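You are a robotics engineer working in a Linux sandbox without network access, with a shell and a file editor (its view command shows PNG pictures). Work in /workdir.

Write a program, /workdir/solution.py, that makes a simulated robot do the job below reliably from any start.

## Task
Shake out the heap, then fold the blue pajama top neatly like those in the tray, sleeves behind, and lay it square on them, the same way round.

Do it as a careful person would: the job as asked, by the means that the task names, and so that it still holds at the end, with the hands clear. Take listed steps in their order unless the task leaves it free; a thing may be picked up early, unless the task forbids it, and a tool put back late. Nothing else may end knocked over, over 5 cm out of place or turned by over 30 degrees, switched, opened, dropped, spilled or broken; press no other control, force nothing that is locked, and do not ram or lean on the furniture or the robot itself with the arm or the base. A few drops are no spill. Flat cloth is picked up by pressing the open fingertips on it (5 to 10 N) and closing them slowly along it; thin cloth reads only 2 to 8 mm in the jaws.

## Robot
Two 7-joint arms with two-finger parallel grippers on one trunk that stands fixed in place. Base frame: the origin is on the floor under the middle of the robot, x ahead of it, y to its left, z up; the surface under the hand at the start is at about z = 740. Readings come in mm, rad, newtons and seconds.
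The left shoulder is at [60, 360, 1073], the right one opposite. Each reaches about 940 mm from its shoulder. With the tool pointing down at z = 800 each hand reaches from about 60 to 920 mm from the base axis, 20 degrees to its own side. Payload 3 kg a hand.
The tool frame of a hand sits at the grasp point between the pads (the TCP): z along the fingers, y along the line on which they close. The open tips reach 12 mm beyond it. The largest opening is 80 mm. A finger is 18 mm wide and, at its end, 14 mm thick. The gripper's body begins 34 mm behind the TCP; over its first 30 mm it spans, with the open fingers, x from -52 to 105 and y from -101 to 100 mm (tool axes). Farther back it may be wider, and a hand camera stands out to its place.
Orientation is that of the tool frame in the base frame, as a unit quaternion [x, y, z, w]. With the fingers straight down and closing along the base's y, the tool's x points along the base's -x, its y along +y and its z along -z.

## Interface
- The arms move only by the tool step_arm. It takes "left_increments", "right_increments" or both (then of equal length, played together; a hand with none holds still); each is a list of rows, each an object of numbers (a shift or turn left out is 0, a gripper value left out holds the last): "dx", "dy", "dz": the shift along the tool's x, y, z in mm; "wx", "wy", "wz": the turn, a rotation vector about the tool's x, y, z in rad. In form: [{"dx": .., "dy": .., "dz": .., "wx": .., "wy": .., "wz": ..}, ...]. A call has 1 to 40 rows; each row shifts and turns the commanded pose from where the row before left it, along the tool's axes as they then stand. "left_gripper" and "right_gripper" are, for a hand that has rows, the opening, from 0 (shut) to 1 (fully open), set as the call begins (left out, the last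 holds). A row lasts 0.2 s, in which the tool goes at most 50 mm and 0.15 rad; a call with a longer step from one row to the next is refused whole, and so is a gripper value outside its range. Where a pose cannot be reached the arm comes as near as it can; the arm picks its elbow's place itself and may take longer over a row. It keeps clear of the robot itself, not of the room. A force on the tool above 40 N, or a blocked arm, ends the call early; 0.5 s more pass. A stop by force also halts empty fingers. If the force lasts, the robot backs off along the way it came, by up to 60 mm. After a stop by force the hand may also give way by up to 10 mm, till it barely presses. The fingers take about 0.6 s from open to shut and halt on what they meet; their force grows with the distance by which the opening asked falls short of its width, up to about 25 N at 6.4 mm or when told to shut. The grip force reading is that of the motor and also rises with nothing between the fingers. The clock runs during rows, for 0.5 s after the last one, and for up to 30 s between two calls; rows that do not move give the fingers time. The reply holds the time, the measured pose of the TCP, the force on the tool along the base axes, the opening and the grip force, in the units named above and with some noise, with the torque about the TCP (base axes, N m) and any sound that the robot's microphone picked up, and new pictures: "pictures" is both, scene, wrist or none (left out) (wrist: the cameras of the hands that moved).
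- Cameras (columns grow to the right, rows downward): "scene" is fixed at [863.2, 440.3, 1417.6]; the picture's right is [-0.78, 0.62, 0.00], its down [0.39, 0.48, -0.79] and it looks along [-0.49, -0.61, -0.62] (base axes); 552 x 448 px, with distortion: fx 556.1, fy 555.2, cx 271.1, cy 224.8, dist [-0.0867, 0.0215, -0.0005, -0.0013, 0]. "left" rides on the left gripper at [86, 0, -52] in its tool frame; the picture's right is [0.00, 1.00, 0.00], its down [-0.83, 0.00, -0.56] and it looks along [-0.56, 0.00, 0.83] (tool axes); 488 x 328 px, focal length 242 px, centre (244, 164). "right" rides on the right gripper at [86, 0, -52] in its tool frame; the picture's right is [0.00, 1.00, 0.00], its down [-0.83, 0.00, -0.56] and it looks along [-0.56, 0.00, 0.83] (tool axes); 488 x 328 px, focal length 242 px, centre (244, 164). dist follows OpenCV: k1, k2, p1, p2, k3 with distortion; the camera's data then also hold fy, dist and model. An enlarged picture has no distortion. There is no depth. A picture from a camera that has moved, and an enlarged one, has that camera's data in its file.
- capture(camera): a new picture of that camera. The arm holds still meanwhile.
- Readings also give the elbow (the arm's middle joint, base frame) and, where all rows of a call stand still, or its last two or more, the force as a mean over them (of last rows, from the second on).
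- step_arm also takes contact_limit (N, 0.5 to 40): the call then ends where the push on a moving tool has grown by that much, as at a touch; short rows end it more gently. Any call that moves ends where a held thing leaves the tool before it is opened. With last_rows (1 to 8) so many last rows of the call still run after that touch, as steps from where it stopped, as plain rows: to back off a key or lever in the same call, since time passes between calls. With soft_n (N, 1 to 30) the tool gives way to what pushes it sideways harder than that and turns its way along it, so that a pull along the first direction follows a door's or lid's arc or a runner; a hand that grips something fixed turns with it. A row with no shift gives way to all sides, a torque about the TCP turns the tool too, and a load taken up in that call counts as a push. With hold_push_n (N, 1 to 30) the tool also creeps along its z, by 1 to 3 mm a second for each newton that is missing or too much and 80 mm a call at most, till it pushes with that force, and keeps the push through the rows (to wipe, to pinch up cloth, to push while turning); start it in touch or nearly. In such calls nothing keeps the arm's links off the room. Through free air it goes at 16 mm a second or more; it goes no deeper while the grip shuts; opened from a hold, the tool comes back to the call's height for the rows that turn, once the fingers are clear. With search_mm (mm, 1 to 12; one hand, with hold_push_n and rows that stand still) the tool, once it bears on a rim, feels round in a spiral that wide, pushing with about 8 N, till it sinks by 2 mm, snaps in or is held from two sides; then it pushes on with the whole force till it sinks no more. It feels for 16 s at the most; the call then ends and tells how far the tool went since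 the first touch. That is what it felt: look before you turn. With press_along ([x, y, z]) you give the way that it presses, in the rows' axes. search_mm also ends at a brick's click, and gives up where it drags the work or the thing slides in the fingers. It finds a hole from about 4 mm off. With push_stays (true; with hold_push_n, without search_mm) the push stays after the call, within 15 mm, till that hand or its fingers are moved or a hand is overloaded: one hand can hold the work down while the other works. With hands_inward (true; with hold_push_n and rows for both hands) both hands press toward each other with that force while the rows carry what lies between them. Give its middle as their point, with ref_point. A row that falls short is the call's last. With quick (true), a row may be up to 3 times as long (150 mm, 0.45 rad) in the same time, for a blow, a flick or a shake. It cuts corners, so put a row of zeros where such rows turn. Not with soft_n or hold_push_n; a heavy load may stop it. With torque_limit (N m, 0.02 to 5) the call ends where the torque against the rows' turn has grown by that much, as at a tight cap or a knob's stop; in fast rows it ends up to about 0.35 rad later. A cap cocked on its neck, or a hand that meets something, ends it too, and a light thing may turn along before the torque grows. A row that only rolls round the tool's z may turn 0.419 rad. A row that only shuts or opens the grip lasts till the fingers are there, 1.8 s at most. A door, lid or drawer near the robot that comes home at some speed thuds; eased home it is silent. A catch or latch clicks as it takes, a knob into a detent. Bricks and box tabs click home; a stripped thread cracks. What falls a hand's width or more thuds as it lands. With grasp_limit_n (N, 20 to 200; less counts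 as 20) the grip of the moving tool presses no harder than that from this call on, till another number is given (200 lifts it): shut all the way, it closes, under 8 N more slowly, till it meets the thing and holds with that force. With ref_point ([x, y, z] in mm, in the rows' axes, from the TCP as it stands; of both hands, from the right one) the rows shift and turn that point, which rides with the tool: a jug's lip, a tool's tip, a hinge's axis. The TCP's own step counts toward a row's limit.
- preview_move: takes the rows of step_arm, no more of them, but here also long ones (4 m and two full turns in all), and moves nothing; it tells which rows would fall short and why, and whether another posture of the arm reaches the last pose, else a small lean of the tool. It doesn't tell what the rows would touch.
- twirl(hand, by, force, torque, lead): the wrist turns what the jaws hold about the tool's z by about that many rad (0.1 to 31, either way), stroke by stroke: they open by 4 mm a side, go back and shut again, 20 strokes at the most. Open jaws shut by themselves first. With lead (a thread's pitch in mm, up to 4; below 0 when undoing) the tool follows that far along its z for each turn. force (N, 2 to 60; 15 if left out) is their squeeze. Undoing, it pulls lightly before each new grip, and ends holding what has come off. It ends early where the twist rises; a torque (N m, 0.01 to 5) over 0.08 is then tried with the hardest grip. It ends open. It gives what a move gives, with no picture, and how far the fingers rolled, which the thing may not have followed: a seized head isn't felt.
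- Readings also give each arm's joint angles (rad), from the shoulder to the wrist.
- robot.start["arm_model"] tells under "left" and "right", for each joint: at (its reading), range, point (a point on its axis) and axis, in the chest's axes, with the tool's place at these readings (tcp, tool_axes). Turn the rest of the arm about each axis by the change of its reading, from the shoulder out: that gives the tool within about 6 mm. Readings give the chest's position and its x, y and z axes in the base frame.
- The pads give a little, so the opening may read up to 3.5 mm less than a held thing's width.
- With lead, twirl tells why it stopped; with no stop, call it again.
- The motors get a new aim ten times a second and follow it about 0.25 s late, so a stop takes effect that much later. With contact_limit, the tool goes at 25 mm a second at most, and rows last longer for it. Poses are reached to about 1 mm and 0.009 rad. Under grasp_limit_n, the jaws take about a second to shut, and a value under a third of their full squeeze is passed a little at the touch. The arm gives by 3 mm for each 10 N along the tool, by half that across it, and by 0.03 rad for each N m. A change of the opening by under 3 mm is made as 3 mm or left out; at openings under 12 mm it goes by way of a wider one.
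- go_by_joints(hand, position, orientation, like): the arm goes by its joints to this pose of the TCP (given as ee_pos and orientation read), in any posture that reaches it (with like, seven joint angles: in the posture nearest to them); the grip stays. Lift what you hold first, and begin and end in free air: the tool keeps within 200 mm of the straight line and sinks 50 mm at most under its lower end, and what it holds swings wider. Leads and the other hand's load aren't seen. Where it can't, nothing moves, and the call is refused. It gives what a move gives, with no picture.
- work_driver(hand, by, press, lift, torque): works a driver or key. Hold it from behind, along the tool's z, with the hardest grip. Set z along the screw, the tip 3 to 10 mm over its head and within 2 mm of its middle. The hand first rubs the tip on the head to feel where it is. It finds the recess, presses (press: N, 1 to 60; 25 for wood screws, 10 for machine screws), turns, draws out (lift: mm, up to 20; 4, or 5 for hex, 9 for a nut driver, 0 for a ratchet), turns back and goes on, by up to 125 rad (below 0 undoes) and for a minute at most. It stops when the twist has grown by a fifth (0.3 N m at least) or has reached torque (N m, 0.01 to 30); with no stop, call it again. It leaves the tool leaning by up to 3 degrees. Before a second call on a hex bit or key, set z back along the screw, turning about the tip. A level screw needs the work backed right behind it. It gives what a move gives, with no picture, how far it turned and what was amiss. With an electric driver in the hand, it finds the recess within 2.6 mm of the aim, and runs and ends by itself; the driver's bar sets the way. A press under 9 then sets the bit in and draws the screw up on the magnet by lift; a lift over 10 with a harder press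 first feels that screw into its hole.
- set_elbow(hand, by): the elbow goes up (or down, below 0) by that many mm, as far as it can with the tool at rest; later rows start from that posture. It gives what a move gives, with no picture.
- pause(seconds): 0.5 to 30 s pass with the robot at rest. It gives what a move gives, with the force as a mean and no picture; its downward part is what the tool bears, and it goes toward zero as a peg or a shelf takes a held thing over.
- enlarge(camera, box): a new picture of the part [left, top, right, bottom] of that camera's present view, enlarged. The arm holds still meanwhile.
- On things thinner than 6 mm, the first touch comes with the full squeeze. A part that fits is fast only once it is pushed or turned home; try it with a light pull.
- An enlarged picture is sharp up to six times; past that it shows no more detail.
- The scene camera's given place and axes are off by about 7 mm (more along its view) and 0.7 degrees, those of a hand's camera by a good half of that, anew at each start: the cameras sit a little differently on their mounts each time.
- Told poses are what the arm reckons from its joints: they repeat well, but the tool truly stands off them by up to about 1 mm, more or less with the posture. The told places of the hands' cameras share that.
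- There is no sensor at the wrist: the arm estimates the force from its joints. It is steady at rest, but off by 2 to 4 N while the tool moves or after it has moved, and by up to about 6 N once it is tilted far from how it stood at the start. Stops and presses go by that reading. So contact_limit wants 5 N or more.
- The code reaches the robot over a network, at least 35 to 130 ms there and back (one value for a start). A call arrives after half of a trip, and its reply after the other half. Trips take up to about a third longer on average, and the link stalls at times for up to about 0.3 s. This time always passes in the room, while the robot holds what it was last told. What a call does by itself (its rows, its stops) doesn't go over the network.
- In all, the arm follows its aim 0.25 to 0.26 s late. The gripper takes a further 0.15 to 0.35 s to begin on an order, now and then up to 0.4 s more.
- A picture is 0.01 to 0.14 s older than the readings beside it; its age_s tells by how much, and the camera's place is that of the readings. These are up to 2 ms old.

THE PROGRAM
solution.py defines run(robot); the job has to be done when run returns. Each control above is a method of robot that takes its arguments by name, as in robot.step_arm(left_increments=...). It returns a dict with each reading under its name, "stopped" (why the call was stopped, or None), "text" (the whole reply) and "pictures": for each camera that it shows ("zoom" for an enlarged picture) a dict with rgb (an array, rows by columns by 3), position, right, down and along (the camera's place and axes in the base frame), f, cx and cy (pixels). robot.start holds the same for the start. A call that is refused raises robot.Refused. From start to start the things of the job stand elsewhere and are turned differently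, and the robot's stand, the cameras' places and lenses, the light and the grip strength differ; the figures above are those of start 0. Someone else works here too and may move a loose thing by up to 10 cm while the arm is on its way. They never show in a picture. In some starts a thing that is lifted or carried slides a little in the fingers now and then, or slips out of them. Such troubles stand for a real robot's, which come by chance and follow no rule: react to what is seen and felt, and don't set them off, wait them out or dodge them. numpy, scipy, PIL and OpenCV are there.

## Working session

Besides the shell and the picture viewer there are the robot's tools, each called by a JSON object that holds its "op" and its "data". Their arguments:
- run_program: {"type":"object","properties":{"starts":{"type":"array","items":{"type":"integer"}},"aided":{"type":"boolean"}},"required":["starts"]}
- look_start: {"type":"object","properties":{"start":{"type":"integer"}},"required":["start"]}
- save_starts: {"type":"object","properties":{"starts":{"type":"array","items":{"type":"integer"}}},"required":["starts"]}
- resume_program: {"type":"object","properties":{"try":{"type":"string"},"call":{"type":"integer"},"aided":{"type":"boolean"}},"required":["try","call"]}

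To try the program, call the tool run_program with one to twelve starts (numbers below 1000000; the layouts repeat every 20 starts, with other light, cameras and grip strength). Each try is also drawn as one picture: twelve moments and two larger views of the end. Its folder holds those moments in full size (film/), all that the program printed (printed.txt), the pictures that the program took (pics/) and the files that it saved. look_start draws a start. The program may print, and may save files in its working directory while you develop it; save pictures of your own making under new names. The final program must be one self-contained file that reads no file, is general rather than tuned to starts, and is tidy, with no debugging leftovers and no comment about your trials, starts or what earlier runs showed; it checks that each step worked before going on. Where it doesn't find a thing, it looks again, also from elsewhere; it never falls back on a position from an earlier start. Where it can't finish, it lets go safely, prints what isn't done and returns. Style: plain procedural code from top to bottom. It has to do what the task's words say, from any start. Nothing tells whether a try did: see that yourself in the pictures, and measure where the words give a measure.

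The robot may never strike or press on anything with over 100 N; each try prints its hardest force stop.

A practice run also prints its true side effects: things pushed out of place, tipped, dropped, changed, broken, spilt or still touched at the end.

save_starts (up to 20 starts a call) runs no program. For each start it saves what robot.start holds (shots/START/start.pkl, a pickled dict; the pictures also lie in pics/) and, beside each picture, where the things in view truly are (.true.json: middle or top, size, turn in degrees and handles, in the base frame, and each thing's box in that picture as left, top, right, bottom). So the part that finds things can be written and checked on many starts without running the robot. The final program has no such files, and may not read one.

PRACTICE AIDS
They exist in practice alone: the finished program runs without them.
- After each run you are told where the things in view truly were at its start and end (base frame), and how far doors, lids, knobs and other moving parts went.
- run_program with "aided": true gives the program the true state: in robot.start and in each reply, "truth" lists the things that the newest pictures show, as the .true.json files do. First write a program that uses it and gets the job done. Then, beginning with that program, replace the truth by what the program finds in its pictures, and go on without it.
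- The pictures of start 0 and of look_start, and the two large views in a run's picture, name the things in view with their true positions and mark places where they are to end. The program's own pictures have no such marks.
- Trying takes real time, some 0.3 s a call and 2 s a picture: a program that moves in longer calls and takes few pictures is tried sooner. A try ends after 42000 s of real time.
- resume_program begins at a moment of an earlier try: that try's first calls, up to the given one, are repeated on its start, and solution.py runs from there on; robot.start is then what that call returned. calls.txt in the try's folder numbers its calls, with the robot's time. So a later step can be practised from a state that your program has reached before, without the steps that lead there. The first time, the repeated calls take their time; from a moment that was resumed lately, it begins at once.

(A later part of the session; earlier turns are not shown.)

```bash
cd /workdir && cat src/e_work.py
```

```text
# ---------------------------------------------------------------- handling cloth

def holds(hand):
    return 0.5 < NOW[hand + "_finger_gap"] < 22


def at_height(spots, z):
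    return np.c_[spots, np.broadcast_to(z, len(spots))]


def left_first(spots):
    """The order in which two spots go to the left and the right hand."""
    return np.argsort(-np.asarray(spots) @ unit(90 + 30 * np.sign(SCENE["pile"]["middle"][1])))


def ground(spots):
    """The height of what the cloth lies on at these spots: the pile or the table."""
    return np.where(outside(SCENE["pile"], spots) < 35, SCENE["pile"]["top"], TABLE_Z)


def swing(start, end):
    """Pairs of places that lead from one pair to another while the line between them turns evenly."""
    spans = [pair[0] - pair[1] for pair in (start, end)]
    turn = wrap(heading(spans[1]) - 90) - wrap(heading(spans[0]) - 90)
    count = int(max(abs(turn) / 25, np.linalg.norm(end - start, axis=1).max() / 150)) + 1
    places = []
    for share in np.arange(1, count + 1) / count:
        span = np.r_[to_base((0, share * turn), spans[0][:2]), share * spans[1][2]]
        places.append(((1 - share) * start + share * end).mean(0) + np.outer([0.5, -0.5], span))
    return places


def trail(ends, drops, direction, surface, drag):
    """Five pairs of places that trail hanging cloth down onto a surface, in a direction, till the hands are at their ends.

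    drops tells how far the cloth hangs down below each hand; drag is how far it slides on the surface.
    """
    least = min(drops)
    more = np.asarray(drops) - least
    places = []
    for to_go, to_drag, slope in ((1, 1, 90), (0.85, 0.5, 85), (0.5, 0.25, 70), (0.25, 0.25, 45), (0, 0, 0)):
        back = least * to_go + min(drag * to_drag, drag * to_go) + more * (1 - unit(slope)[0])
        places.append(at_height(ends - np.outer(back, unit(direction)), surface + 25 + (least - 20) * to_go + more * unit(slope)[1]))
    return places


def leave(place, direction, strokes, sink=0):
    """Two pairs of places: the open fingers stroke the pinched edge out, and rise."""
    stroked = place + np.outer(strokes, np.r_[unit(direction), 0]) - [0, 0, sink]
    return [stroked, stroked + np.outer([20, -20], normed(place[0] - place[1])) + [0, 0, 80]]


def pinch(robot, cloth, poses, opening, thickness=4.0):
    """Check from close by that the cloth is still there, press the open fingertips on it and close them along it."""
    above = {hand: pose + np.r_[[0, 0, 50] - 70 * tool_axes(pose)[:, 2], 0, 0, 0] for hand, pose in poses.items()}
    move(robot, above, grip=opening)
    for hand, pose in poses.items():
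        if mismatch(cloth, robot.capture(camera=hand)["pictures"][hand], pose[:2]) > 0.42:
            raise RuntimeError("the top no longer lies where it was seen")
    move(robot, raised(poses, 25 + thickness), raised(poses, thickness), step=30)
    for push in (7, 10):
        hold_still(robot, poses, 2, hold_push_n=push, grip=opening)
        hold_still(robot, poses, 1, hold_push_n=push, grip=0, pictures=PICS)
        poses = {hand: pose for hand, pose in poses.items() if not holds(hand)}
        if not poses:
            return
        opening += 18
        move(robot, raised(poses, 25), step=30, grip=12)
        hold_still(robot, poses, 1, grip=opening)
    raise RuntimeError("the fingers closed on no cloth")


def carry(robot, waypoints, step):
    move(robot, *waypoints, step=step, grip=0, pictures=PICS)
    if not all(holds(hand) for hand in waypoints[0]):
        raise RuntimeError("the cloth slipped out of the fingers")


def let_go(robot, waypoints, opening=40):
    hold_still(robot, waypoints[0], 1, grip=opening, pictures=PICS)
    move(robot, *waypoints, step=25)


def shake(robot):
    poses = {hand: pose_of(hand) for hand in HANDS}
    across = 25 * unit(heading(poses["left"] - poses["right"]) + 90)
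    beats = [[*across, 70], [0, 0, -15]] * 3 + [[0, 0, 0]]
    stopped = play(robot, {hand: [shifted(poses, beat)[hand] for beat in beats] for hand in HANDS}, quick=True)
    if stopped:
        raise RuntimeError(stopped)


def inside_tip(cloth, tip, inset):
    points = MAP_XY[cloth["mask"]]
    return tip + inset * unit(heading(points[np.linalg.norm(points - tip, axis=1) < 45].mean(0) - tip))


def corner_near(cloth, point, outward, inset):
    """A place to pinch: inset from the cloth's tip that points toward the heading outward near the given point."""
    edge = cloth["border"]
    distance = np.linalg.norm(edge - point, axis=1)
    edge = edge[distance < distance.min() + 45]
    return inside_tip(cloth, edge[np.argmax(edge @ unit(outward))], inset)


def edge_spot(cloth, point, outward, inset):
    """A place to pinch: inset from where the line through the point leaves the cloth toward the heading outward."""
    u, v = to_frame((point, outward), MAP_XY[cloth["mask"]]).T
    return point + (u[np.abs(v) < np.abs(v).min() + 3].max() - inset) * unit(outward)


def hem_corner(cloth, frame, side):
    return corner_near(cloth, to_base(frame, [LENGTH, side * HALF_WIDTH]), frame[1] + 45 * side, 23)


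# ---------------------------------------------------------------- shaking out

def room_left(points):
    """How far the points keep from the tray and from the table's edges."""
    from_walls = np.minimum(SCENE["left"] - points[..., 1], points[..., 1] - SCENE["right"]) - 170
    return np.minimum.reduce([outside(SCENE["pile"], points) - 40, from_walls, points[..., 0] - SCENE["edge"]]).min(-1)


def free_lane():
    """The y nearest to the robot's middle at which the top has room to lie spread."""
    return min(range(-300, 301, 10), key=lambda y: abs(y) - 10 * min(0, room_left(
        np.array([[x, y + dy] for x in (420, 520, 620) for dy in (-230, 0, 230)]))))


def far_or_near(hand, places):
    distance = np.linalg.norm(places[..., :2] - SHOULDER[hand][:2], axis=-1)
    return np.sum((np.maximum(distance - 680, 0) / 60) ** 3 + (np.maximum(400 - distance, 0) / 45) ** 3, -1)


def plan_spread(grips, drops, direction):
    """Where to lay the top down flat so that it has room and both hands reach all that they have to.

    grips are the (u, v) that the hands hold, direction is the way it is trailed, from its u axis.
    """
    origins = MAP_XY[::6, ::6].reshape(-1, 1, 2)
    outline = np.vstack([np.minimum(part, [LENGTH, 220]) * [1, side] for part in OUTLINE.values() for side in (1, -1)])
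    best = (np.inf, None)
    for angle in np.sign(SCENE["pile"]["middle"][1]) * np.arange(54, 86, 6):
        places = trail(to_base((0, angle), grips), drops, angle + direction, TABLE_Z, 50)
        cost = (np.maximum(25 - room_left(origins + to_base((0, angle), outline)), 0) / 10) ** 3
        cost += beyond(abs(angle), 54, 14) + beyond(np.abs(origins[:, 0, 1]), 200, 100)
        cost += beyond((origins + places[0][:, :2])[..., 0].min(1), 290, -30)
        for i, hand in enumerate(HANDS):
            side_grip = CUFF_GRIP if SIDE[hand] * angle < 0 else HEM_GRIP
            cost += far_or_near(hand, origins + to_base((0, angle), [side_grip, side_grip * [1, -1], [LENGTH - 15, 70 * SIDE[hand]]]))
            cost += 0.4 * far_or_near(hand, origins + np.array([places[0][i, :2], places[-1][i, :2]]))
        if cost.min() < best[0]:
            best = (cost.min(), (origins[cost.argmin(), 0], angle))
    return best[1]


def spread_by(robot, cloth, frame, spots, drops, direction):
    """Pick the top up at two spots, shake it and trail it down flat; returns where, or None if out of reach."""
    order = left_first(spots)
    spots, drops = np.array(spots)[order], np.array(drops)[order]
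    grips = to_frame(frame, spots)
    mirror = np.sign(grips[0, 1] - grips[1, 1]) if direction == 0 else -1 if face_up(cloth) else 1
    goal = plan_spread(grips * [1, mirror], drops, direction * mirror)
    way = goal[1] + direction * mirror
    laying = trail(to_base(goal, grips * [1, mirror]), drops, way, TABLE_Z, 50)
    lifting = [at_height(spots, ground(spots) + 14), at_height(spots, ground(spots) + 60)]
    lifting += swing(lifting[-1] + [0, 0, 150], at_height(laying[2][:, :2], laying[0][:, 2] + 20))
    course = plan_course(lifting + laying + leave(laying[-1], way, 30), frame[1] + 90, 25)
    note("spread", goal, grips)
    if course is None:
        return None
    pinch(robot, cloth, course[0], 32)
    carry(robot, course[1:-7], 42)
    shake(robot)
    carry(robot, course[-7:-6], 42)
    carry(robot, course[-6:-2], 40)
    let_go(robot, course[-2:])
    return to_base(goal, [LENGTH / 2, 0])


def outer_tips(cloth, turn):
    """Two tips of crumpled cloth: those farthest apart or, on every other turn, one of them and the tip farthest aside."""
    edge = cloth["border"]
    apart = spatial.distance.cdist(edge, edge)
    tips = edge[list(np.unravel_index(apart.argmax(), apart.shape))]
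    aside = edge[np.argmax(np.abs(to_frame((tips[0], heading(tips[1] - tips[0])), edge)[:, 1]))]
    if turn % 2:
        tips[np.argmin(np.linalg.norm(tips - aside, axis=1))] = aside
    return tips[np.argsort(-tips[:, 1])]


def shake_out_heap(robot, cloth, tips):
    """Take crumpled cloth by two tips, pull it taut in the air, shake it and trail it down; returns where, or None."""
    spots = np.array([inside_tip(cloth, tip, 24) for tip in tips])
    half = max(np.linalg.norm(tips[0] - tips[1]) / 2 - 30, 95)
    y = free_lane()

    def abreast(x, z):
        return np.array([[x, y + half, z], [x, y - half, z]])

    def held_at(x, z):
        return {hand: easy_pose(hand, place, yaws[hand]) for hand, place in zip(HANDS, abreast(x, z))}

    lifting = [at_height(spots, ground(spots) + 14), at_height(spots, ground(spots) + 94), abreast(560, 1120)]
    course = plan_course(lifting, heading(tips[0] - tips[1]) - 90, 30)
    if course is None:
        return None
    yaws = {hand: course[-1][hand][3] - wrap(course[-1][hand][3] - 90, 180) for hand in HANDS}
    pinch(robot, cloth, course[0], 50)
    carry(robot, course[1:], 42)
    for _ in range(3):
        before, half = half, 280
        play(robot, rows_through([held_at(560, 1120)], 10), contact_limit=5)
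        half = (pose_of("left")[1] - pose_of("right")[1]) / 2 - 5
        carry(robot, [held_at(560, 1120)], 42)
        if half > 190 or half < before + 6:
            break
    shake(robot)
    x = max(SCENE["edge"] + 50, 340)
    laying = [held_at(x + 350, 1090), held_at(x + 300, 1020), held_at(x + 20, TABLE_Z + 40)]
    half -= 10
    carry(robot, laying + [held_at(x, TABLE_Z + 30)], 42)
    let_go(robot, [held_at(x, TABLE_Z + 125)])
    return np.array([x + 140, y])


def fetch(robot, cloth):
    """Drag cloth that lies out of the way to the middle of the table with one hand; returns where."""
    hand = "left" if cloth["middle"][1] > 0 else "right"
    edge = cloth["border"]
    spot = inside_tip(cloth, edge[np.argmin(far_or_near(hand, edge[:, None]) - SIDE[hand] * edge[:, 1] / 100)], 24)
    pose = easy_pose(hand, np.r_[spot, ground(spot) + 14], heading(spot - SHOULDER[hand][:2]))
    move(robot, parked(), grip=80)
    pinch(robot, cloth, {hand: pose}, 50)
    return trail_with_one_hand(robot, hand)


def trail_with_one_hand(robot, hand):
    """Lay the cloth that hangs from one hand across the middle of the table; returns where."""
    y, start = free_lane(), pose_of(hand)
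    places = [np.r_[start[:2], max(start[2], 1000)], [520, y, 1150], [520, y + 200 * SIDE[hand], TABLE_Z + 40],
              [520, y + 200 * SIDE[hand], TABLE_Z + 160]]
    yaws = [start[3]] + [-45 * SIDE[hand]] * 3
    course = [{hand: easy_pose(hand, place, yaw)} for place, yaw in zip(places, yaws)]
    move(robot, *course[:-1], grip=0)
    let_go(robot, course[-1:])
    return np.array([520, y])


def spread_out(robot, near):
    """Shake the top out till it lies flat and face down; returns its map and frame."""
    shakes, placed = 0, False
    for _ in range(9):
        cloth = look_at_cloth(robot, near)
        frame = fit_cut(cloth)
        hem, body, yoke = (agreement(cloth, frame, part, within) for part, within in (("hem", 18), ("side", 12), ("yoke", 14)))
        sleeves = {side: sleeve_share(cloth, frame, side) for side in (1, -1)}
        note("state", frame, area(cloth["mask"]), area(cloth["print"]), hem, body, yoke, sleeves)
        if min(hem, body, yoke) > 0.65 and not face_up(cloth) and 45 < np.sign(SCENE["pile"]["middle"][1]) * frame[1] < 90:
            return cloth, frame
        if face_up(cloth) and hem + body > 1.0 and abs(frame[1]) < 100:
            side = max(sleeves, key=lambda side: sleeves[side] + 0.3 * side * unit(frame[1] + 90)[0])
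            spots = [corner_near(cloth, to_base(frame, [88, side * 222]), frame[1] + 125 * side, 20), hem_corner(cloth, frame, side)]
            near = spread_by(robot, cloth, frame, spots, np.abs(to_frame(frame, spots)[:, 1]) + 235, 90 * side)
        elif hem + body > 1.3:
            near = spread_by(robot, cloth, frame, [hem_corner(cloth, frame, side) for side in (1, -1)], [LENGTH - 15] * 2, 0)
        else:
            near = shake_out_heap(robot, cloth, outer_tips(cloth, shakes))
            shakes += near is not None
        if near is None:
            near = fetch(robot, cloth)
    raise RuntimeError("the top would not lie flat")


# ---------------------------------------------------------------- folding

def turn_over(robot, cloth, spots, radii, strokes, inward, thickness):
    """Pinch an edge at two spots and turn it over a crease that lies radii inward of them; returns the new map."""
    order = left_first(spots)
    spots, radii, strokes = spots[order], radii[order] - P["op"] / 2, np.array(strokes)[order]
    places = [at_height(spots + np.outer(radii * (1 - unit(angle)[0]), unit(inward)),
                        TABLE_Z + 14 + 0.75 * radii * unit(angle)[1] + (8 + 2 * thickness) * angle / 180)
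              for angle in (0, 35, 70, 110, 145, 180)]
    course = plan_course(places + leave(places[-1], inward, strokes, P["sink"]), inward, 8, turning=False)
    if course is None:
        raise RuntimeError("the edge to be folded is out of reach")
    pinch(robot, cloth, course[0], P["op"], thickness)
    carry(robot, course[1:-2], 20)
    let_go(robot, course[-2:], 30)
    return look_at_cloth(robot, cloth["middle"], TABLE_Z + thickness)


def fold_sides(robot, cloth, frame):
    """Fold both sides with their sleeves onto the back; returns the map and the measures of the strip."""
    half = SCENE["pile"]["width"] / 2 + 3
    near = 1 if frame[1] > 0 else -1
    for side in (near, -near):
        outward = frame[1] + 90 * side
        cuff = corner_near(cloth, to_base(frame, [100, side * 222]), outward + 5 * side, 20)
        spots = np.array([edge_spot(cloth, spot, outward, P["sin"]) for spot in (cuff, hem_corner(cloth, frame, side))])
        spots[:, 0] = np.maximum(spots[:, 0], SCENE["edge"] + 28)
        u, v = to_frame(frame, spots).T
        creases = half + 4 - P["taper"] * (u - 100) / 315
        cloth = turn_over(robot, cloth, spots, side * v - creases, [P["cst"], 35], outward + 180, 4)
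        if side == near:
            frame = refit(cloth, frame, -side)
            note("half", frame, (side * to_frame(frame, cloth["border"])[:, 1]).max())
            if (side * to_frame(frame, cloth["border"])[:, 1]).max() > half + 30 or agreement(cloth, frame, "side", 12, [-side]) < 0.5:
                raise RuntimeError("the first side did not fold in")
    strip = measure_packet(cloth["mask"], frame[1])
    note("strip", strip)
    if abs(strip["width"] - 2 * half) > 22 or strip["excess"] > 25 or strip["length"] < LENGTH - 30:
        raise RuntimeError("the sides did not fold in neatly")
    return cloth, strip


def fold_hem(robot, cloth, strip):
    """Fold the lower half up onto the back; returns the map and the measures of the packet."""
    frame, length = strip["frame"], SCENE["pile"]["length"] + 6
    spots = np.array([edge_spot(cloth, to_base(frame, [0, side * (strip["width"] / 2 - 23)]), frame[1], 14) for side in (1, -1)])
    cloth = turn_over(robot, cloth, spots, to_frame(frame, spots)[:, 0] - length - 5, [P["hst"]] * 2, frame[1] + 180, 8)
    packet = measure_packet(cloth["mask"], frame[1])
    note("packet", packet)
    if abs(packet["length"] - length) > 22 or abs(packet["width"] - strip["width"]) > 20 or packet["excess"] > 25:
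        raise RuntimeError("the lower half did not fold up neatly")
    return cloth, packet


# ---------------------------------------------------------------- stacking

def lay_on_pile(robot, cloth, packet):
    """Lift the packet by the corners of its fold, let it hang and trail it onto the pile, collar first and face up."""
    pile = SCENE["pile"]
    half, drop = packet["width"] / 2 - P["tv"], packet["length"] + 17
    spots = np.array([edge_spot(cloth, to_base(packet["frame"], [0, v]), packet["frame"][1], P["tin"]) for v in (half, -half)])
    spots = spots[left_first(spots)]
    way = pile["frame"][1]
    ends = to_base((pile["middle"], way), [[packet["length"] / 2 - P["end"], v] for v in (-half, half)])
    for drag in (-5, -15, -25):
        laying = trail(ends, [drop] * 2, way, pile["top"] + 8, drag)
        if max(np.linalg.norm(place - SHOULDER[hand]) for hand, place in zip(HANDS, laying[0])) < REACH - 40:
            break
    peel, floor, top = -drop * unit(packet["frame"][1]), ground(spots), pile["top"] + drop + 45
    lifting = [at_height(spots, floor + 14), at_height(spots + 0.2 * peel, floor + 0.55 * drop), at_height(spots + 0.6 * peel, top)]
    lifting += swing(lifting[-1], at_height(laying[0][:, :2], top))
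    course = plan_course(lifting + laying + leave(laying[-1], way, P["stroke"], -3), packet["frame"][1], 8)
    if course is None:
        raise RuntimeError("the pile is out of reach")
    note("carry", drag, course[0], course[-7], course[-3])
    pinch(robot, cloth, course[0], P["top"], 10)
    carry(robot, course[1:-7], 25)
    hold_still(robot, HANDS, 2, pictures="wrist")
    if any(pile_strays(picture) for picture in NOW["pictures"].values()):
        carry(robot, course[-9:0:-1] + [raised(course[0], 16)], 25)
        let_go(robot, [raised(course[0], 100)], 50)
        return False
    carry(robot, course[-7:-2], 20)
    let_go(robot, course[-2:], 50)
    return True


def stack(robot, cloth, packet):
    """Lay the packet on the pile, and again where it doesn't lie square; returns by how much its edges are off."""
    off = None
    for _ in range(3):
        if off is None:
            SCENE["pile"] = look_at_pile(robot, SCENE["pile"]["middle"])
            cloth = look_at_cloth(robot, cloth["middle"], TABLE_Z + 8)
            packet = measure_packet(cloth["mask"], packet["frame"][1])
        if lay_on_pile(robot, cloth, packet):
            cloth, packet, off = look_at_stack(robot)
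            if off < P["redo"]:
                break
    return off


def let_go_safely(robot):
    """After a mishap: lay down what a hand still holds, and lift both hands clear; returns where to look next."""
    near = np.array([560, 0])
    try:
        keeper = next((hand for hand in HANDS if holds(hand) and pose_of(hand)[2] > TABLE_Z + 130), None)
        free = [hand for hand in HANDS if hand != keeper]
        hold_still(robot, free, 1, grip=50)
        move(robot, {hand: pose_of(hand) + [0, 40 * SIDE[hand], max(950 - pose_of(hand)[2], 0), 0, 0, 0] for hand in free})
        move(robot, {hand: parked()[hand] for hand in free}, grip=80)
        if keeper:
            near = trail_with_one_hand(robot, keeper)
    except (RuntimeError, robot.Refused):
        hold_still(robot, HANDS, 1, grip=50)
        play(robot, rows_through([raised({hand: pose_of(hand) for hand in HANDS}, 80)], 30))
    return near


def run(robot):
    NOW.update(robot.start)
    SCENE.clear()
    near, lacking = np.array([560, 0]), None
    for _ in range(P["tries"]):
        try:
            survey(robot)
            cloth, frame = spread_out(robot, near)
            cloth, strip = fold_sides(robot, cloth, frame)
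            cloth, packet = fold_hem(robot, cloth, strip)
            off = stack(robot, cloth, packet)
            lacking = None if off is not None and off < 25 else "the top does not lie square on the pile"
            break
        except (RuntimeError, robot.Refused) as mishap:
            lacking = str(mishap)
            note("MISHAP", lacking[:200])
            near = let_go_safely(robot)
    let_go_safely(robot)
    print(f"Not done: {lacking}." if lacking else "The top is folded and lies on the pile.")
```

```bash
cd /workdir && for f in dev/build.py dev/hook.py dev/v3.py dev/v5.py dev/sim.py dev/world.py dev/reh.py dev/reh.sh dev/off.py dev/ed.py dev/kin.py dev/fin.py dev/lg.sh dev/mont.py dev/vis.py dev/rv.py; do echo "=== $f"; cat $f; done
```

```text
=== dev/build.py
import glob,sys,re
s="".join(open(f).read() for f in sorted(glob.glob('/workdir/src/[a-y]_*.py')))
if sys.argv[1]=='final':
    s="".join(l for l in s.splitlines(True) if not re.match(r'\s*note\(',l) and '# DEV' not in l)
else:
    cams=re.search(r'CAMS = (.*)',open('/workdir/dev/base0.py').read()).group(1)
    s+=open('/workdir/dev/hook.py').read().replace('__CAMS__',cams)+open(sys.argv[1]).read()
open('/workdir/solution.py','w').write(s); compile(s,'solution.py','exec')
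=== dev/hook.py


# ---- development wrapper
import pickle, time, traceback
CAMS = __CAMS__
_T0 = time.time(); _N = [0]
def _f(a):
    if isinstance(a, dict): return "{" + " ".join(f"{k}:{_f(v)}" for k, v in a.items() if k not in ("mask", "depth", "border", "print", "cloth", "picture")) + "}"
    if isinstance(a, (list, tuple, np.ndarray)): return "[" + " ".join(_f(v) for v in a) + "]"
    if isinstance(a, (float, np.floating)): return ("%.2f" if abs(a) < 3 else "%.0f") % a if a else "0"
    return str(a)
def note(*a):
    open("log.txt", "a").write("#%d t%.0f " % (_N[0], NOW.get("clock", 0)) + " ".join(_f(x) for x in a) + "\n")
print = lambda *a: note("PRINT", *a)
class _Spy:
    def __init__(s, r): s.r = r; s.start = r.start; s.Refused = r.Refused
    def __getattr__(s, n):
        def call(**kw):
            out = getattr(s.r, n)(**kw); _N[0] += 1
            rows = max([len(v) for k, v in kw.items() if k.endswith("increments")] + [0])
            t = "#%d t%.1f r%.0f %s %d %s stop=%s\n" % (_N[0], out.get("clock", -1), time.time() - _T0, n, rows, _f({k: v for k, v in kw.items() if not k.endswith("increments")}), out["stopped"])
            if "left_ee_pos" in out and n not in ("capture", "enlarge"):
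                for h in HANDS: t += "    %s %s F%s gap %s %s q%s el%s\n" % (h[0], out[h + "_ee_pos"], _f(out[h + "_contact_force"]), out[h + "_finger_gap"], out[h + "_grip_force"], np.round(out[h + "_joint angles"], 1).tolist(), _f(out[h + "_elbow"]))
                t += "".join("    ! " + l + "\n" for l in out["text"].split("\n") if not l.startswith(("left_", "right_", "clock", "chest", "left joints", "right joints")))
            for b in out.get("truth") or []:
                if b["name"].startswith("blue"): t += "    T " + _f({k: b[k] for k in ("own_corners", "neck", "lies_open", "top_z", "corners")}) + "\n"
            open("trace.txt", "a").write(t)
            for c, p in (out.get("pictures") or {}).items():
                p["id"] = "%03d%s" % (_N[0], c[0])
                cv2.imwrite("p%s.png" % p["id"], p["rgb"][..., ::-1]); pickle.dump({k: v for k, v in p.items() if k != "rgb"}, open("p%s.pkl" % p["id"], "wb"))
            return out
        return call
_mc = map_cloth
def map_cloth(pictures, z):
    c = _mc(pictures, z)
    open("maps.txt", "a").write("%s %s\n" % (z, " ".join(p["id"] for p in pictures)))
    return c
_run = run
P = {}
def run(robot):
    NOW.update(robot.start)
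    k = -1
    if "scene" in (robot.start.get("pictures") or {}):
        k = min(CAMS, key=lambda i: np.linalg.norm(robot.start["pictures"]["scene"]["position"] - CAMS[i]))
    P.update(variant(k)); note("variant", k, P)
    try: (globals().get("dev_run") or _run)(_Spy(robot))
    except Exception: note("EXC", traceback.format_exc()[-700:])
    note("real", time.time() - _T0)
=== dev/v3.py
def variant(k):
    i = [0, 3, 7, 12, 8, 2, 14, 16, 19, 4, 10, 1].index(k)
    end = [1, -1][i % 2]; j = i // 2
    top, tin = [[(40, 14), (32, 10)], [(46, 32), (40, 36)]][i % 2][j % 2]
    op, sin = [(30, 15), (26, 9)][i // 3 % 2]; hop, hin = [(30, 10), (36, 16), (26, 14)][i % 3]
    return dict(drag=50, end=end, top=top, tin=tin, tv=20, op=op, sin=sin, hop=hop, hin=hin, stroke=45, sz=[-6, 4][i // 6])
=== dev/v5.py

LAYP = {0: ([398.0, -373.0], 29.0), 1: ([434.0, -211.0], 4.0), 2: ([465.0, -348.0], 8.0), 3: ([436.0, -448.0], 0.0), 4: ([532.0, -364.0], -17.0), 5: ([477.0, -355.0], 22.0), 6: ([475.0, -322.0], -5.0), 7: ([383.0, -350.0], -16.0), 8: ([476.0, -488.0], -2.0), 9: ([445.0, -349.0], -15.0), 10: ([531.0, -363.0], -10.0), 11: ([437.0, -301.0], -1.0), 12: ([376.0, -413.0], 25.0), 13: ([455.0, -400.0], 5.0), 14: ([404.0, -434.0], -26.0), 15: ([511.0, -288.0], -22.0), 16: ([547.0, -437.0], 19.0), 17: ([461.0, -247.0], -1.0), 18: ([420.0, -304.0], -2.0), 19: ([478.0, -188.0], 4.0)}
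EDGE={0:176,12:168,14:174,16:322,19:272,2:272,3:224,4:322,7:170,8:266,10:322,1:225}
def setup(k):
    m,h=LAYP[k]; m=np.array(m)
    SCENE.update(pile=dict(frame=(m+108*unit(h),h+180),length=216,width=174,z=780,middle=m),edge=EDGE.get(k,m[0]-205),left=m[1]+1000,right=-max(abs(m[1])+200,480))
def variant(k): return dict(k=k)
def dev_run(spy):
    robot = spy.r; k = P["k"]; setup(k); LOG = []; rng = np.random.default_rng(k); t0 = time.time()
    radii = np.r_[HAND_BALLS[:, 3], FOREARM_BALLS[:, 3]]
    def rec(tag):
        LOG.append((tag, [NOW[h + "_joint angles"] for h in HANDS], [pose_of(h) for h in HANDS], NOW["clock"], [l for l in NOW["text"].split("\n") if not l.startswith(("left_", "right_", "clock", "chest", "left joints", "right joints", "hardest", "stops so"))]))
    def clearance(pair):
        l, r = (arm_shape(h, pair[i:i + 1])[0][0] for i, h in enumerate(HANDS))
        return (spatial.distance.cdist(l, r) - radii - radii[:, None]).min()
    trial = 0
    while time.time() - t0 < 700:
        M = rng.uniform([330, -300, 930], [680, 230, 1150]); phi = rng.uniform(0, 150)
        yaws = np.array([phi - 180, phi]) + rng.normal(0, 20, 2) if rng.random() < .5 else rng.uniform([-200, -30], [30, 200])
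        leans = rng.normal(0, 14, (2, 2))
        def pair(s): return np.c_[M + np.outer([s / 2, -s / 2], np.r_[unit(phi), 0]), yaws, leans]
        s = next((s for s in range(450, 60, -10) if clearance(pair(s)) < 125), None)
        if s is None or s == 450: continue
        a = awkwardness(np.array([pair(s + 150), pair(s - 60)]), 800)
        if max(a[:, :8].max(), a[:, 23:].max()) > 1.0: continue
        trial += 1
        try:
            go_to(robot, dict(zip(HANDS, pair(s + 150)))); play(robot, rows_through([dict(zip(HANDS, pair(s)))], 30))
            rec((trial, "start", None))
            for j in range(14):
                h = HANDS[j % 2]; goal = pose_of(h) - np.r_[SIDE[h] * 12 * unit(phi), 0, 0, 0, 0]; q = np.array(NOW[h + "_joint angles"])
                stop = play(robot, {h: [goal]}); rec((trial, h, goal))
                if stop or "reach" in NOW["text"] or np.abs(q - NOW[h + "_joint angles"]).max() > .12: break
            play(robot, rows_through([dict(zip(HANDS, pair(s + 150)))], 30))
        except robot.Refused as e: note("refused", trial, e)
        pickle.dump(LOG, open("probe.pkl", "wb"))
=== dev/sim.py
# offline minimum-norm arm simulator
import sys; sys.path.insert(0,'/workdir/dev')
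import kin,pickle
def _rot(a,t):
    K=np.array([[0,-a[2],a[1]],[a[2],0,-a[0]],[-a[1],a[0],0]]); return np.eye(3)+np.sin(t)*K+(1-np.cos(t))*K@K
_M={h:(np.array(kin.AM[h]['point']+[kin.AM[h]['tcp']],float),np.array(kin.AM[h]['axis']+kin.AM[h]['tool_axes'],float),np.array(kin.AM[h]['at']),np.array(kin.AM[h]['range'])) for h in HANDS}
def FK(h,q):
    Pp,A,at,_=_M[h]; Pp=Pp.copy(); A=A.copy()
    for i in range(7):
        R=_rot(A[i],q[i]-at[i]); Pp[i+1:]=Pp[i]+(Pp[i+1:]-Pp[i])@R.T; A[i+1:]=A[i+1:]@R.T
    return Pp+[0,0,1073],A
def ik(h,q,pos,axes,n=6):
    q=q.copy()
    for _ in range(n):
        Pp,A=FK(h,q); e=np.r_[(pos-Pp[7])/1000,0.5*np.cross(A[7:],axes.T).sum(0)]
        if np.abs(e).max()<3e-4: break
        J=np.vstack([np.cross(A[:7],Pp[7]-Pp[:7]).T/1000,A[:7].T]); d=J.T@np.linalg.solve(J@J.T+1e-4*np.eye(6),e)
        q+=d*min(1,.15/np.abs(d).max())
    return q,np.linalg.norm(FK(h,q)[0][7]-pos)
def true_balls(h,q):
    Pp,A=FK(h,q); f=-A[4]*SIDE[h]
    return np.vstack([Pp[7]+HAND_BALLS[:,:3]@A[7:],Pp[4]+FOREARM_BALLS[:,:2]@np.array([-f,A[5]])])
def margins(Q):
    L,R=(true_balls(h,Q[h]) for h in HANDS); room=RADII+BERTHS
    C=spatial.distance.cdist(L,R)-room-room[:,None]
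    jl=np.array([np.minimum(Q[h]-_M[h][3][:,0],_M[h][3][:,1]-Q[h]) for h in HANDS])
    return dict(clear=C.min(),joint=100*jl.min(),q4=100*min(Q[h][3] for h in HANDS),wall=min(SCENE.get('left',500)-(L[:,1]+RADII).max(),(R[:,1]-RADII).min()-SCENE.get('right',-560)),
        low=min((L[:,2]-RADII).min(),(R[:,2]-RADII).min())-740,sw=-max(abs(kin.swivel(h,Q[h])) for h in HANDS))
def elbow_up(h,q):
    Pp,A=FK(h,q)
    for _ in range(60):
        s=kin.swivel(h,q)
        if abs(s)<2: break
        q=ik(h,q-np.sign(s)*.04*kin.null(h,q),Pp[7],A[7:].T)[0]
    return q
class Sim:
    Refused=KeyError
    def __init__(s,k=0):
        st=pickle.load(open(f'/workdir/shots/{k}/start.pkl','rb')); s.Q={h:np.array(st[h+'_joint angles']) for h in HANDS}; s.reset(); s.gap={h:80 for h in HANDS}; s.start=s.out(); NOW.update(s.start); s.rows=0
    def reset(s): m=getattr(s,'m',None); s.m={}; return m
    def out(s):
        o={'stopped':None,'text':'','pictures':{h:None for h in HANDS}}
        for h in HANDS:
            Pp,A=FK(h,s.Q[h]); o.update({h+'_ee_pos':Pp[7],h+'_orientation':Rotation.from_matrix(A[7:].T).as_quat(),h+'_joint angles':s.Q[h],h+'_elbow':Pp[3],h+'_finger_gap':s.gap[h]})
        return o
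    def log(s,**m):
        for k,v in {**margins(s.Q),**m}.items(): s.m[k]=min(s.m.get(k,1e9),v)
    def step_arm(s,**kw):
        cur={h:(lambda r:[r[0][7],r[1][7:].T])(FK(h,s.Q[h])) for h in HANDS if h+'_increments' in kw}
        n=len(kw[list(cur)[0]+'_increments']); assert 0<n<=40; s.rows+=n
        for h in cur:
            if h+'_gripper' in kw: s.gap[h]=max(3,80*kw[h+'_gripper'])
        for i in range(n):
            err=0
            for h,c in cur.items():
                v=np.array(list(kw[h+'_increments'][i].values())); assert kw.get('quick') or (np.linalg.norm(v[:3])<=50 and np.linalg.norm(v[3:])<=.15),v
                c[0]=c[0]+c[1]@v[:3]; c[1]=c[1]@Rotation.from_rotvec(v[3:]).as_matrix()
                s.Q[h],e=ik(h,s.Q[h],*c); err=max(err,e)
            s.log(err=-err)
            if len(sys.argv)>2 and bad(margins(s.Q)): NOW.update(s.out()); print('   ',S['t'],i,n,bad(margins(s.Q)),*[np.round(pose_of(h)).astype(int).tolist()+np.round(s.Q[h],1).tolist()+[round(kin.swivel(h,s.Q[h]))] for h in HANDS])
            if kw.get('contact_limit') and len(cur)==2 and np.linalg.norm(cur['left'][0]-cur['right'][0])>440: break
        return s.out()
    def set_elbow(s,hand,by):
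        s.Q[hand]=elbow_up(hand,s.Q[hand]); s.log(); s.m['el']=s.m.get('el',0)+1; return s.out()
    def capture(s,camera): return s.out()
    def go_by_joints(s,hand,**kw): return s.set_elbow(hand,0)
def ms(m): return ' '.join('%s%d'%(k[:2],v) for k,v in m.items())
def bad(m):
    lim=dict(clear=10,joint=12,q4=85,wall=10,low=14,sw=-30,err=-2)
    return ' '.join('%s%d'%(k,v) for k,v in m.items() if v<lim.get(k,-1e9))
=== dev/world.py
# synthetic cloth states for rehearsing the arm motions (offline or in the air)
W = {}
def _cloth(poly):
    m = cv2.fillPoly(np.zeros(MAP_XY.shape[:2], np.uint8), [np.round((np.asarray(poly) - MAP_XY[0, 0]) / CELL)[:, ::-1].astype(np.int32)], 1) > 0
    d = ndimage.distance_transform_edt(m) - ndimage.distance_transform_edt(~m)
    return dict(mask=m, depth=(d * CELL).astype(np.float32), border=border(m), middle=MAP_XY[m].mean(0), print=m & False, whole=True, z=744)
def _shape(frame, lo=-999, hi=999, u0=0, u1=999):
    h = np.array([p for part in OUTLINE.values() for p in part], float); p = along_line(np.vstack([h, h[::-1] * [1, -1]]), 3)
    return _cloth(to_base(frame, np.clip(p, [u0, lo], [u1, hi])))
_ps, _to = plan_spread, turn_over
def plan_spread(*a):
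    g = _ps(*a); W.update(frame=g, lo=-208, hi=215); W["c"] = _shape(g, -208, 215); return g
def turn_over(robot, cloth, spots, radii, strokes, inward, thickness):
    f = W["frame"]; W["frame"] = f = (f[0] - 12 * unit(inward), f[1]); d = round(wrap(inward - f[1]) / 90)
    if d == 1: W["lo"] = -91
    elif d == -1: W["hi"] = 91
    W["c"] = _shape(f, W["lo"], W["hi"], 0, 224 if abs(d) == 2 else 999); TAG("f%d" % d)
    return _to(robot, cloth, spots, radii, strokes, inward, thickness)
def map_cloth(p, z): return W["c"]
def close_up(*a): return None
def mismatch(*a): return 0
def pile_strays(p): return False
def map_pile(p): return dict(W["pile"])
def red_patch(p, z): return outside(W["pile"], MAP_XY) < 0, True
def table_edge(p, s, d): return {180: [W["edge"], 0], 90: [0, W["left"]], -90: [0, W["pile"]["middle"][1] - 300]}[d]
EDGE = {0:180,1:236,10:274,12:176,14:178,16:328,19:276,2:276,3:228,4:326,7:182,8:270}
LEFT = {0:638,1:686,10:686,12:658,14:644,16:644,19:686,2:686,3:596,4:640,7:594,8:500}
def rehearse(robot, k, m, h, heap, ang):
    m = np.array(m); W.update(pile=dict(frame=(m + 108 * unit(h), h + 181), length=216, width=174, top=787, middle=m, fill=.95), edge=EDGE.get(k, 50 * round((m[0] - 235) / 50) + 28), left=LEFT.get(k, 620))
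    TAG("survey"); survey(robot)
    W["c"] = _cloth(to_base((np.array(heap), ang), [[122, 0], [60, 65], [-60, 65], [-122, 0], [-60, -65], [60, -65]]))
    cloth = look_at_cloth(robot, np.array([560, 0])); TAG("heap")
    near = shake_out_heap(robot, cloth, outer_tips(cloth, 0))
    frame = (near - [318, 0], 0.0); W["c"] = _shape(frame, -200, 200, 140); cloth = look_at_cloth(robot, near); TAG("spread")
    near = spread_by(robot, cloth, frame, [hem_corner(cloth, frame, side) for side in (1, -1)], [LENGTH - 15] * 2, 0)
    cloth = look_at_cloth(robot, near); W["laid"] = W["frame"]
    cloth, strip = fold_sides(robot, cloth, W["frame"]); cloth, packet = fold_hem(robot, cloth, strip); TAG("stack")
    SCENE["pile"] = look_at_pile(robot, m); look_at_cloth(robot, cloth["middle"]); lay_on_pile(robot, cloth, packet); TAG("end")
    W["c"] = _shape(SCENE["pile"]["frame"], -91, 91, 0, 224); look_at_stack(robot); let_go_safely(robot); TAG("")
=== dev/reh.py
import sys,json
exec(open('/workdir/dev/off.py').read()); exec(open('/workdir/dev/sim.py').read()); exec(open('/workdir/dev/world.py').read())
P.update(cdir=5,sin=12,op=28,tuck=.8,cst=0,hst=35,sink=4,out2=90,taper=8,tv=20,tin=12,top=36,end=13,stroke=10,redo=99,tries=1)
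def heap_of(k):
    for f in glob.glob(f'/workdir/shots/{k}/pics/*.true.json'):
        for b in json.load(open(f))['things']:
            if b['name'].startswith('blue'): c=np.array(b['own_corners'])[2:,:2]; return c.mean(0),heading(c[0]-c[1])
S={}
def note(*a):
    if a[0]=='plan': S['w']=' %.1f@%d,%d'%(a[1],*a[2]) if a[1]>1.5 else ''
    if len(sys.argv)>2: print(*[np.round(x,1).tolist() if isinstance(x,np.ndarray) else x for x in a][:4] if a[0]=='plan' else '',end='\n' if a[0]=='plan' else '')
def TAG(t):
    m=r.reset()
    if S.get('t') and (bad(m) or S.get('w') or '/' in S['t'] and S['t'][-2:]!='/0'): S['o']+=' |%s%s %s'%(S['t'],S.get('w',''),bad(m))
    S.update(t=t,w='')
for k in map(int,sys.argv[1].split(',')):
    SCENE.clear(); W.clear(); r=Sim(k); S.update(o='',t='')
    try: rehearse(r,k,*LAY[k]['pile'],*heap_of(k))
    except (RuntimeError,TypeError) as e: TAG(''); S['o']+=' FAIL '+str(e)
    print(k,W.get('laid',[0,0])[0],W.get('laid',[0,0])[1],S['o'],flush=True)
=== dev/reh.sh
export OMP_NUM_THREADS=1 OPENBLAS_NUM_THREADS=1
python3 /workdir/dev/reh.py ${1:-0,1,2,3,4,5,6,7,8,9} > /tmp/o1 2>&1 & python3 /workdir/dev/reh.py ${2:-10,11,12,13,14,15,16,17,18,19} > /tmp/o2 2>&1; wait; cat /tmp/o1 /tmp/o2
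=== dev/off.py
import glob,time
P={}
exec("".join(open(f).read() for f in sorted(glob.glob('/workdir/src/[a-y]_*.py'))))
exec(open('/workdir/dev/lay.py').read())
def note(*a): pass
EDGE={0:176,12:168,14:174,16:322,19:272,2:272,3:224,4:322,7:170,8:266}
def setup(k):
    m,h=LAY[k]['pile']
    SCENE.update(pile=dict(frame=(m+108*unit(h),h+180),length=216,width=174,z=780,middle=m),edge=EDGE.get(k,m[0]-205),left=m[1]+1020,right=-max(abs(m[1])+200,480))
=== dev/ed.py
def rep(f,a,b,n=1):
    f='/workdir/src/'+f; s=open(f).read(); assert s.count(a)>=1 and (n==0 or s.count(a)==n),(f,a,s.count(a)); open(f,'w').write(s.replace(a,b))
def fn(f,name,new):
    import re
    f='/workdir/src/'+f; s=open(f).read(); m=re.search(r'^def %s\(.*?(?=^def |^# ---|\Z)'%name,s,re.S|re.M); assert m,name
    open(f,'w').write(s[:m.start()]+(new.strip('\n')+'\n\n\n' if new.strip() else '')+s[m.end():])
=== dev/kin.py
import pickle,re,glob,numpy as np
from scipy.spatial.transform import Rotation as Rt
AM=pickle.load(open('/workdir/shots/0/start.pkl','rb'))['arm_model']
def fk(hand,q):
    m=AM[hand]; P=np.array(m['point']+[m['tcp']],float); A=np.array(m['axis']+m['tool_axes'],float)
    for i in range(7):
        R=Rt.from_rotvec(A[i]*(q[i]-m['at'][i])).as_matrix()
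        P[i+1:]=P[i]+(P[i+1:]-P[i])@R.T; A[i+1:]=A[i+1:]@R.T
    return P+[0,0,1073],A
def records(pat):
    for f in sorted(glob.glob(pat+'/trace.txt')):
        for blk in re.split(r'\n(?=#)',open(f).read()):
            m=re.findall(r'^\s+[lr] (\[.*?\]) F.* q(\[.*?\]) el',blk,re.M)
            if len(m)==2: yield f.split('/')[-2],blk,[(np.array(eval(a)),np.array(eval(b))) for a,b in m]
from scipy.spatial.distance import cdist
HB=np.array([[0,-72,-64,34],[0,72,-64,34],[0,-30,-66,36],[0,30,-66,36],[84,0,-55,26],[62,0,-122,26],[0,0,-135,50],[0,0,-195,52],[0,0,-242,52]],float)
def balls(h,q):
    P,A=fk(h,q); T=A[7:]
    f=-A[4]*(1 if h=='left' else -1); W=P[4]; y=A[5]
    return np.vstack([np.c_[P[7]+HB[:,:3]@T,HB[:,3]],np.r_[W,52],np.r_[W+80*y,55],np.r_[W+80*y-100*f,35],np.r_[W+50*y-180*f,50],np.r_[W-250*f,60],np.r_[P[3],100]])
def clear(q):
    L,R=balls('left',q[0]),balls('right',q[1]); C=cdist(L[:,:3],R[:,:3])-L[:,3:]-R[:,3]; i,j=np.unravel_index(C.argmin(),C.shape); return round(C.min()),int(i),int(j)
def jac(h,q):
    P,A=fk(h,q); return np.vstack([np.cross(A[:7],P[7]-P[:7]).T/1000,A[:7].T])
def swivel(h,q):
    P,A=fk(h,q); w=P[4]-P[0]; w/=np.linalg.norm(w); l=np.cross([0,0,1],w); l/=np.linalg.norm(l); e=P[3]-P[0]
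    return np.degrees(np.arctan2(e@l,e@np.cross(w,l)))
def null(h,q):
    n=np.linalg.svd(jac(h,q))[2][-1]; return n*np.sign(swivel(h,q+.01*n)-swivel(h,q))
SEGN=['upper','fore','wrist','tool','hand','cam']
def segs(h,q,n=12):
    P,A=fk(h,q); T=A[7:]; t=np.linspace(0,1,n)[:,None]
    S=[(P[0],P[3]),(P[3],P[4]),(P[4],P[7]-207*T[2]),(P[7]-207*T[2],P[7]-100*T[2]),(P[7]-64*T[2]-70*T[1],P[7]-64*T[2]+70*T[1]),(P[7]+[86,0,-52]@T,P[7]+[86,0,-52]@T)]
    return np.array([a+t*(b-a) for a,b in S])
def segd(q):
    L,R=segs('left',q[0]),segs('right',q[1]); n=L.shape[1]
    return cdist(L.reshape(-1,3),R.reshape(-1,3)).reshape(6,n,6,n).min((1,3))
def states():
    for d,blk,r in records('/workdir/runs/0[01][0789]*'): yield d[1:].replace('start','')+blk.split()[0],[x[1] for x in r],blk
    for f in sorted(glob.glob('/workdir/runs/*/air.pkl')):
        for b in pickle.load(open(f,'rb')): yield f.split('/')[-2][1:].replace('start','')+'*',np.array(b[1]),' '.join(b[4])
=== dev/fin.py
# fin.py run cellpx : per start the last table views and the final close-ups
exec(open('/workdir/dev/vis.py').read())
import os,glob
run,w=sys.argv[1],int(sys.argv[2]); n=int(sys.argv[3]) if len(sys.argv)>3 else 2; ims=[];labs=[]
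for d in sorted(glob.glob(f'{run}_*'),key=lambda d:int(d.split('start')[1])):
    rows=[r for r in map(str.split,open(d+'/maps.txt')) if r[1].endswith('z') and len(r)>2]
    if len(rows)<4: continue
    for r in rows[-n:]:
        pics=[PIC(d,i) for i in r[1:]]; z=float(r[0]); c=map_cloth(pics,z)
        ims.append(draw(pics,c,None,z,size=int(max(75,np.ptp(c['border'],axis=0).max()/4+8)))); labs.append(d.split('start')[1]+':'+r[1])
    zs=[f for f in sorted(glob.glob(d+'/p*z.png')) if f[-8:-4]>rows[-1][2]][-2:]
    for f in zs: ims.append(cv2.imread(f)); labs.append(f[-8:-4])
    for _ in range(2-len(zs)): ims.append(np.zeros((10,10,3),np.uint8)); labs.append('')
cv2.imwrite('/tmp/m.png',mont(ims,(1540//w)//(n+2)*(n+2),w,labs))
=== dev/lg.sh
for d in /workdir/runs/$1_*; do echo "== ${d##*start}"; grep -E "${2:-variant|strip|packet|final|SHORT|PRINT}|^[A-Za-z.]*(Error|Refused)" $d/log.txt | grep -v "^ " | sed -E 's/\} \{frame.*//; s/frame:\[\[[-0-9. ]*\] [-0-9.]*\] //; s/^#([0-9]+) t[0-9]+/\1/' | cut -c1-${3:-170}; done
=== dev/mont.py
import sys,pickle,glob,numpy as np,cv2
def load(f):
    if f.endswith('.pkl'): return pickle.load(open(f,'rb'))['rgb'][...,::-1].copy()
    return cv2.imread(f)
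def mont(ims,cols,w=None,labels=None):
    if w: ims=[cv2.resize(i,(w,int(i.shape[0]*w/i.shape[1])),interpolation=cv2.INTER_AREA if w<i.shape[1] else cv2.INTER_CUBIC) for i in ims]
    H=max(i.shape[0] for i in ims); W=max(i.shape[1] for i in ims)
    cols=min(cols,len(ims))
    M=np.zeros((H*((len(ims)+cols-1)//cols),W*cols,3),np.uint8)
    for k,i in enumerate(ims):
        y,x=H*(k//cols),W*(k%cols); M[y:y+i.shape[0],x:x+i.shape[1]]=i
        if labels: cv2.putText(M,labels[k],(x+3,y+13),0,0.45,(0,255,255),1,cv2.LINE_AA)
    return M
if __name__=='__main__':
    cols=int(sys.argv[1]); w=int(sys.argv[2]); fs=sys.argv[3:]
    cv2.imwrite('/tmp/m.png',mont([load(f) for f in fs],cols,w,[f.split('/')[-1][:-4] for f in fs]))
=== dev/vis.py
import sys,pickle,glob,time; sys.path.insert(0,'/workdir/dev')
from mont import mont
for f in sorted(glob.glob('/workdir/src/[a-y]_*.py')): exec(open(f).read())
def L(f): return pickle.load(open(f,'rb'))
def px(xy): return np.round((np.asarray(xy)-MAP_XY[0,0])/CELL)[...,::-1].astype(np.int32)
def draw(pics,cloth=None,frame=None,z=745,pts=(),size=150,rects=(),mid=None):
    M=np.zeros((*MAP_XY.shape[:2],3),np.uint8)
    for p in pics[::-1]:
        rgb,seen=top_view(p,z); M[seen]=np.clip(rgb[seen][:,::-1]*1.2,0,255)
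    if cloth is not None and frame is not None and 0: cv2.polylines(M,[px(cloth['border'])],True,(255,255,255),1)
    if frame is not None:
        for part in OUTLINE.values():
            for s in (1,-1): cv2.polylines(M,[px(to_base(frame,np.array(part)*[1,s]))],False,(0,0,255),1)
    for r in rects:
        cv2.polylines(M,[px(to_base(r['frame'],np.array([[0,-.5],[0,.5],[1,.5],[1,-.5]])*[r['length'],r['width']]))],True,(0,255,0),1)
    for p in pts: cv2.circle(M,tuple(map(int,px(p[:2]))),3,(0,255,255),1)
    c=px(mid if mid is not None else (cloth['border'].min(0)+cloth['border'].max(0))/2); M=np.pad(M,((size,size),(size,size),(0,0)))
    return M[c[1]:c[1]+2*size,c[0]:c[0]+2*size]
def note(*a): print(*a)
def PIC(d,i):
    p=L(f'{d}/p{i}.pkl'); p['rgb']=cv2.imread(f'{d}/p{i}.png')[...,::-1].copy(); return p
=== dev/rv.py
# rv.py cellpx cols dirs... : one row of mapped views per run
exec(open('/workdir/dev/vis.py').read())
import os
w,cols=int(sys.argv[1]),int(sys.argv[2]); ims=[];labs=[]
for d in sys.argv[3:]:
    sl=slice(None)
    if '@' in d: d,t=d.split('@'); sl=eval('np.s_[%s]'%t)
    if not os.path.exists(d+'/maps.txt'): continue
    rows=[l.split() for l in open(d+'/maps.txt')]
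    rows=[r for i,r in enumerate(rows) if r[1].endswith('z') or i+1==len(rows) or not rows[i+1][1].endswith('z')][sl]
    for r in rows:
        pics=[PIC(d,i) for i in r[1:]]; z=float(r[0]); c=map_cloth(pics,z)
        if c is None: continue
        size=int(max(75,np.ptp(c['border'],axis=0).max()/4+12))
        ims.append(draw(pics,c,None,z,size=size)); labs.append(d.split('start')[1]+':'+r[1])
    if len(rows)>4:
        while len(ims)%cols: ims.append(np.zeros((10,10,3),np.uint8)); labs.append('')
cv2.imwrite('/tmp/m.png',mont(ims,cols,w,labs))
```

```bash
cd /workdir && nproc && time bash dev/reh.sh
```

```text
2
0 [408. 268.] -60.0  |spread clear-12 |f-2 1.6@6,24  |stack 1.9@0,7 
1 [552. 376.] -84.0  |survey wall-2 |f1 1.6@0,3 joint9 |f2 3.7@0,7  |stack 3.0@0,28 
2 [468. 280.] -72.0  |survey wall-3 |f-2 2.4@0,7  |stack 2.2@0,7 
3 [408. 256.] -66.0  |survey wall-13 |spread clear7 |f1 1.7@0,3 clear8 joint-104 sw-41 err-2 |f-1 clear2 joint-109 sw-50 |f2 2.1@0,7 clear-19 joint-121 q462 sw-99 err-161 FAIL the left hand fell short of its goal
4 [552. 304.] -84.0  |f2 4.3@0,0 q459 |stack 2.6@0,24 clear6 joint-24 |end joint-34
5 [480. 292.] -72.0  |survey wall1 |f-2 2.3@0,7  |stack 1.9@0,7 
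6 [480. 292.] -72.0  |survey wall6 |f-2 2.3@0,7  |stack 2.0@0,7 
7 [408. 256.] -66.0  |survey wall1 |spread clear8 |f1 1.7@0,3 clear8 joint-104 sw-41 err-2 |f-1 clear1 joint-109 sw-50 |f2 2.1@0,7 clear-19 joint-121 q462 sw-99 err-161 FAIL the left hand fell short of its goal
8 [468. 280.] -72.0  |survey wall-53 |spread wall9 |f-1 wall-12 |f-2 2.4@0,7  |stack 2.4@0,7  |end wall-12
9 [420. 268.] -66.0  |survey wall7 |spread clear0 |f2 2.1@0,7  |stack 2.4@0,7 joint11
10 [468. 280.] -72.0  |f-2 2.4@0,7  |stack 2.3@0,7 
11 [432. 304.] -66.0  |survey wall7 |f2 1.9@6,24  |stack 2.2@0,7 joint11
12 [408. 256.] -66.0  |spread clear-4 |f1 1.7@0,3 joint-9 |f2 2.1@0,7 clear9 sw-33 |stack 2.9@0,7 
13 [408. 256.] -66.0  |spread clear-17 |f1 1.7@0,3 joint-9 |f2 2.1@0,7 clear9 sw-34 |stack 2.7@0,7 
14 [408. 256.] -66.0  |survey wall0 |spread clear-7 |f1 1.7@0,3 joint-9 |f2 2.1@0,7 clear9 sw-33 |stack 2.9@0,7 joint9
15 [552. 340.] -84.0  |survey wall7 |f2 2.6@0,7 clear-8 |stack 2.8@0,24 clear8
16 [552. 304.] -84.0  |survey wall-9 |f2 4.3@0,0 q458 sw-33 |stack 2.7@0,24 
17 [516. 352.] -78.0  |f-2 4.7@2,7 clear8 joint-1 q479 |stack 2.4@0,24 clear9
18 [432. 304.] -66.0  |survey wall7 |f2 1.9@6,24  |stack 2.1@0,7 joint11
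19 [552. 400.] -84.0  |survey wall-15 |f1 1.9@0,3 joint9 |f2 3.4@0,7  |stack 3.2@0,28 clear4 wall-20
real	0m37.332s
user	1m7.497s
sys	0m3.183s
```

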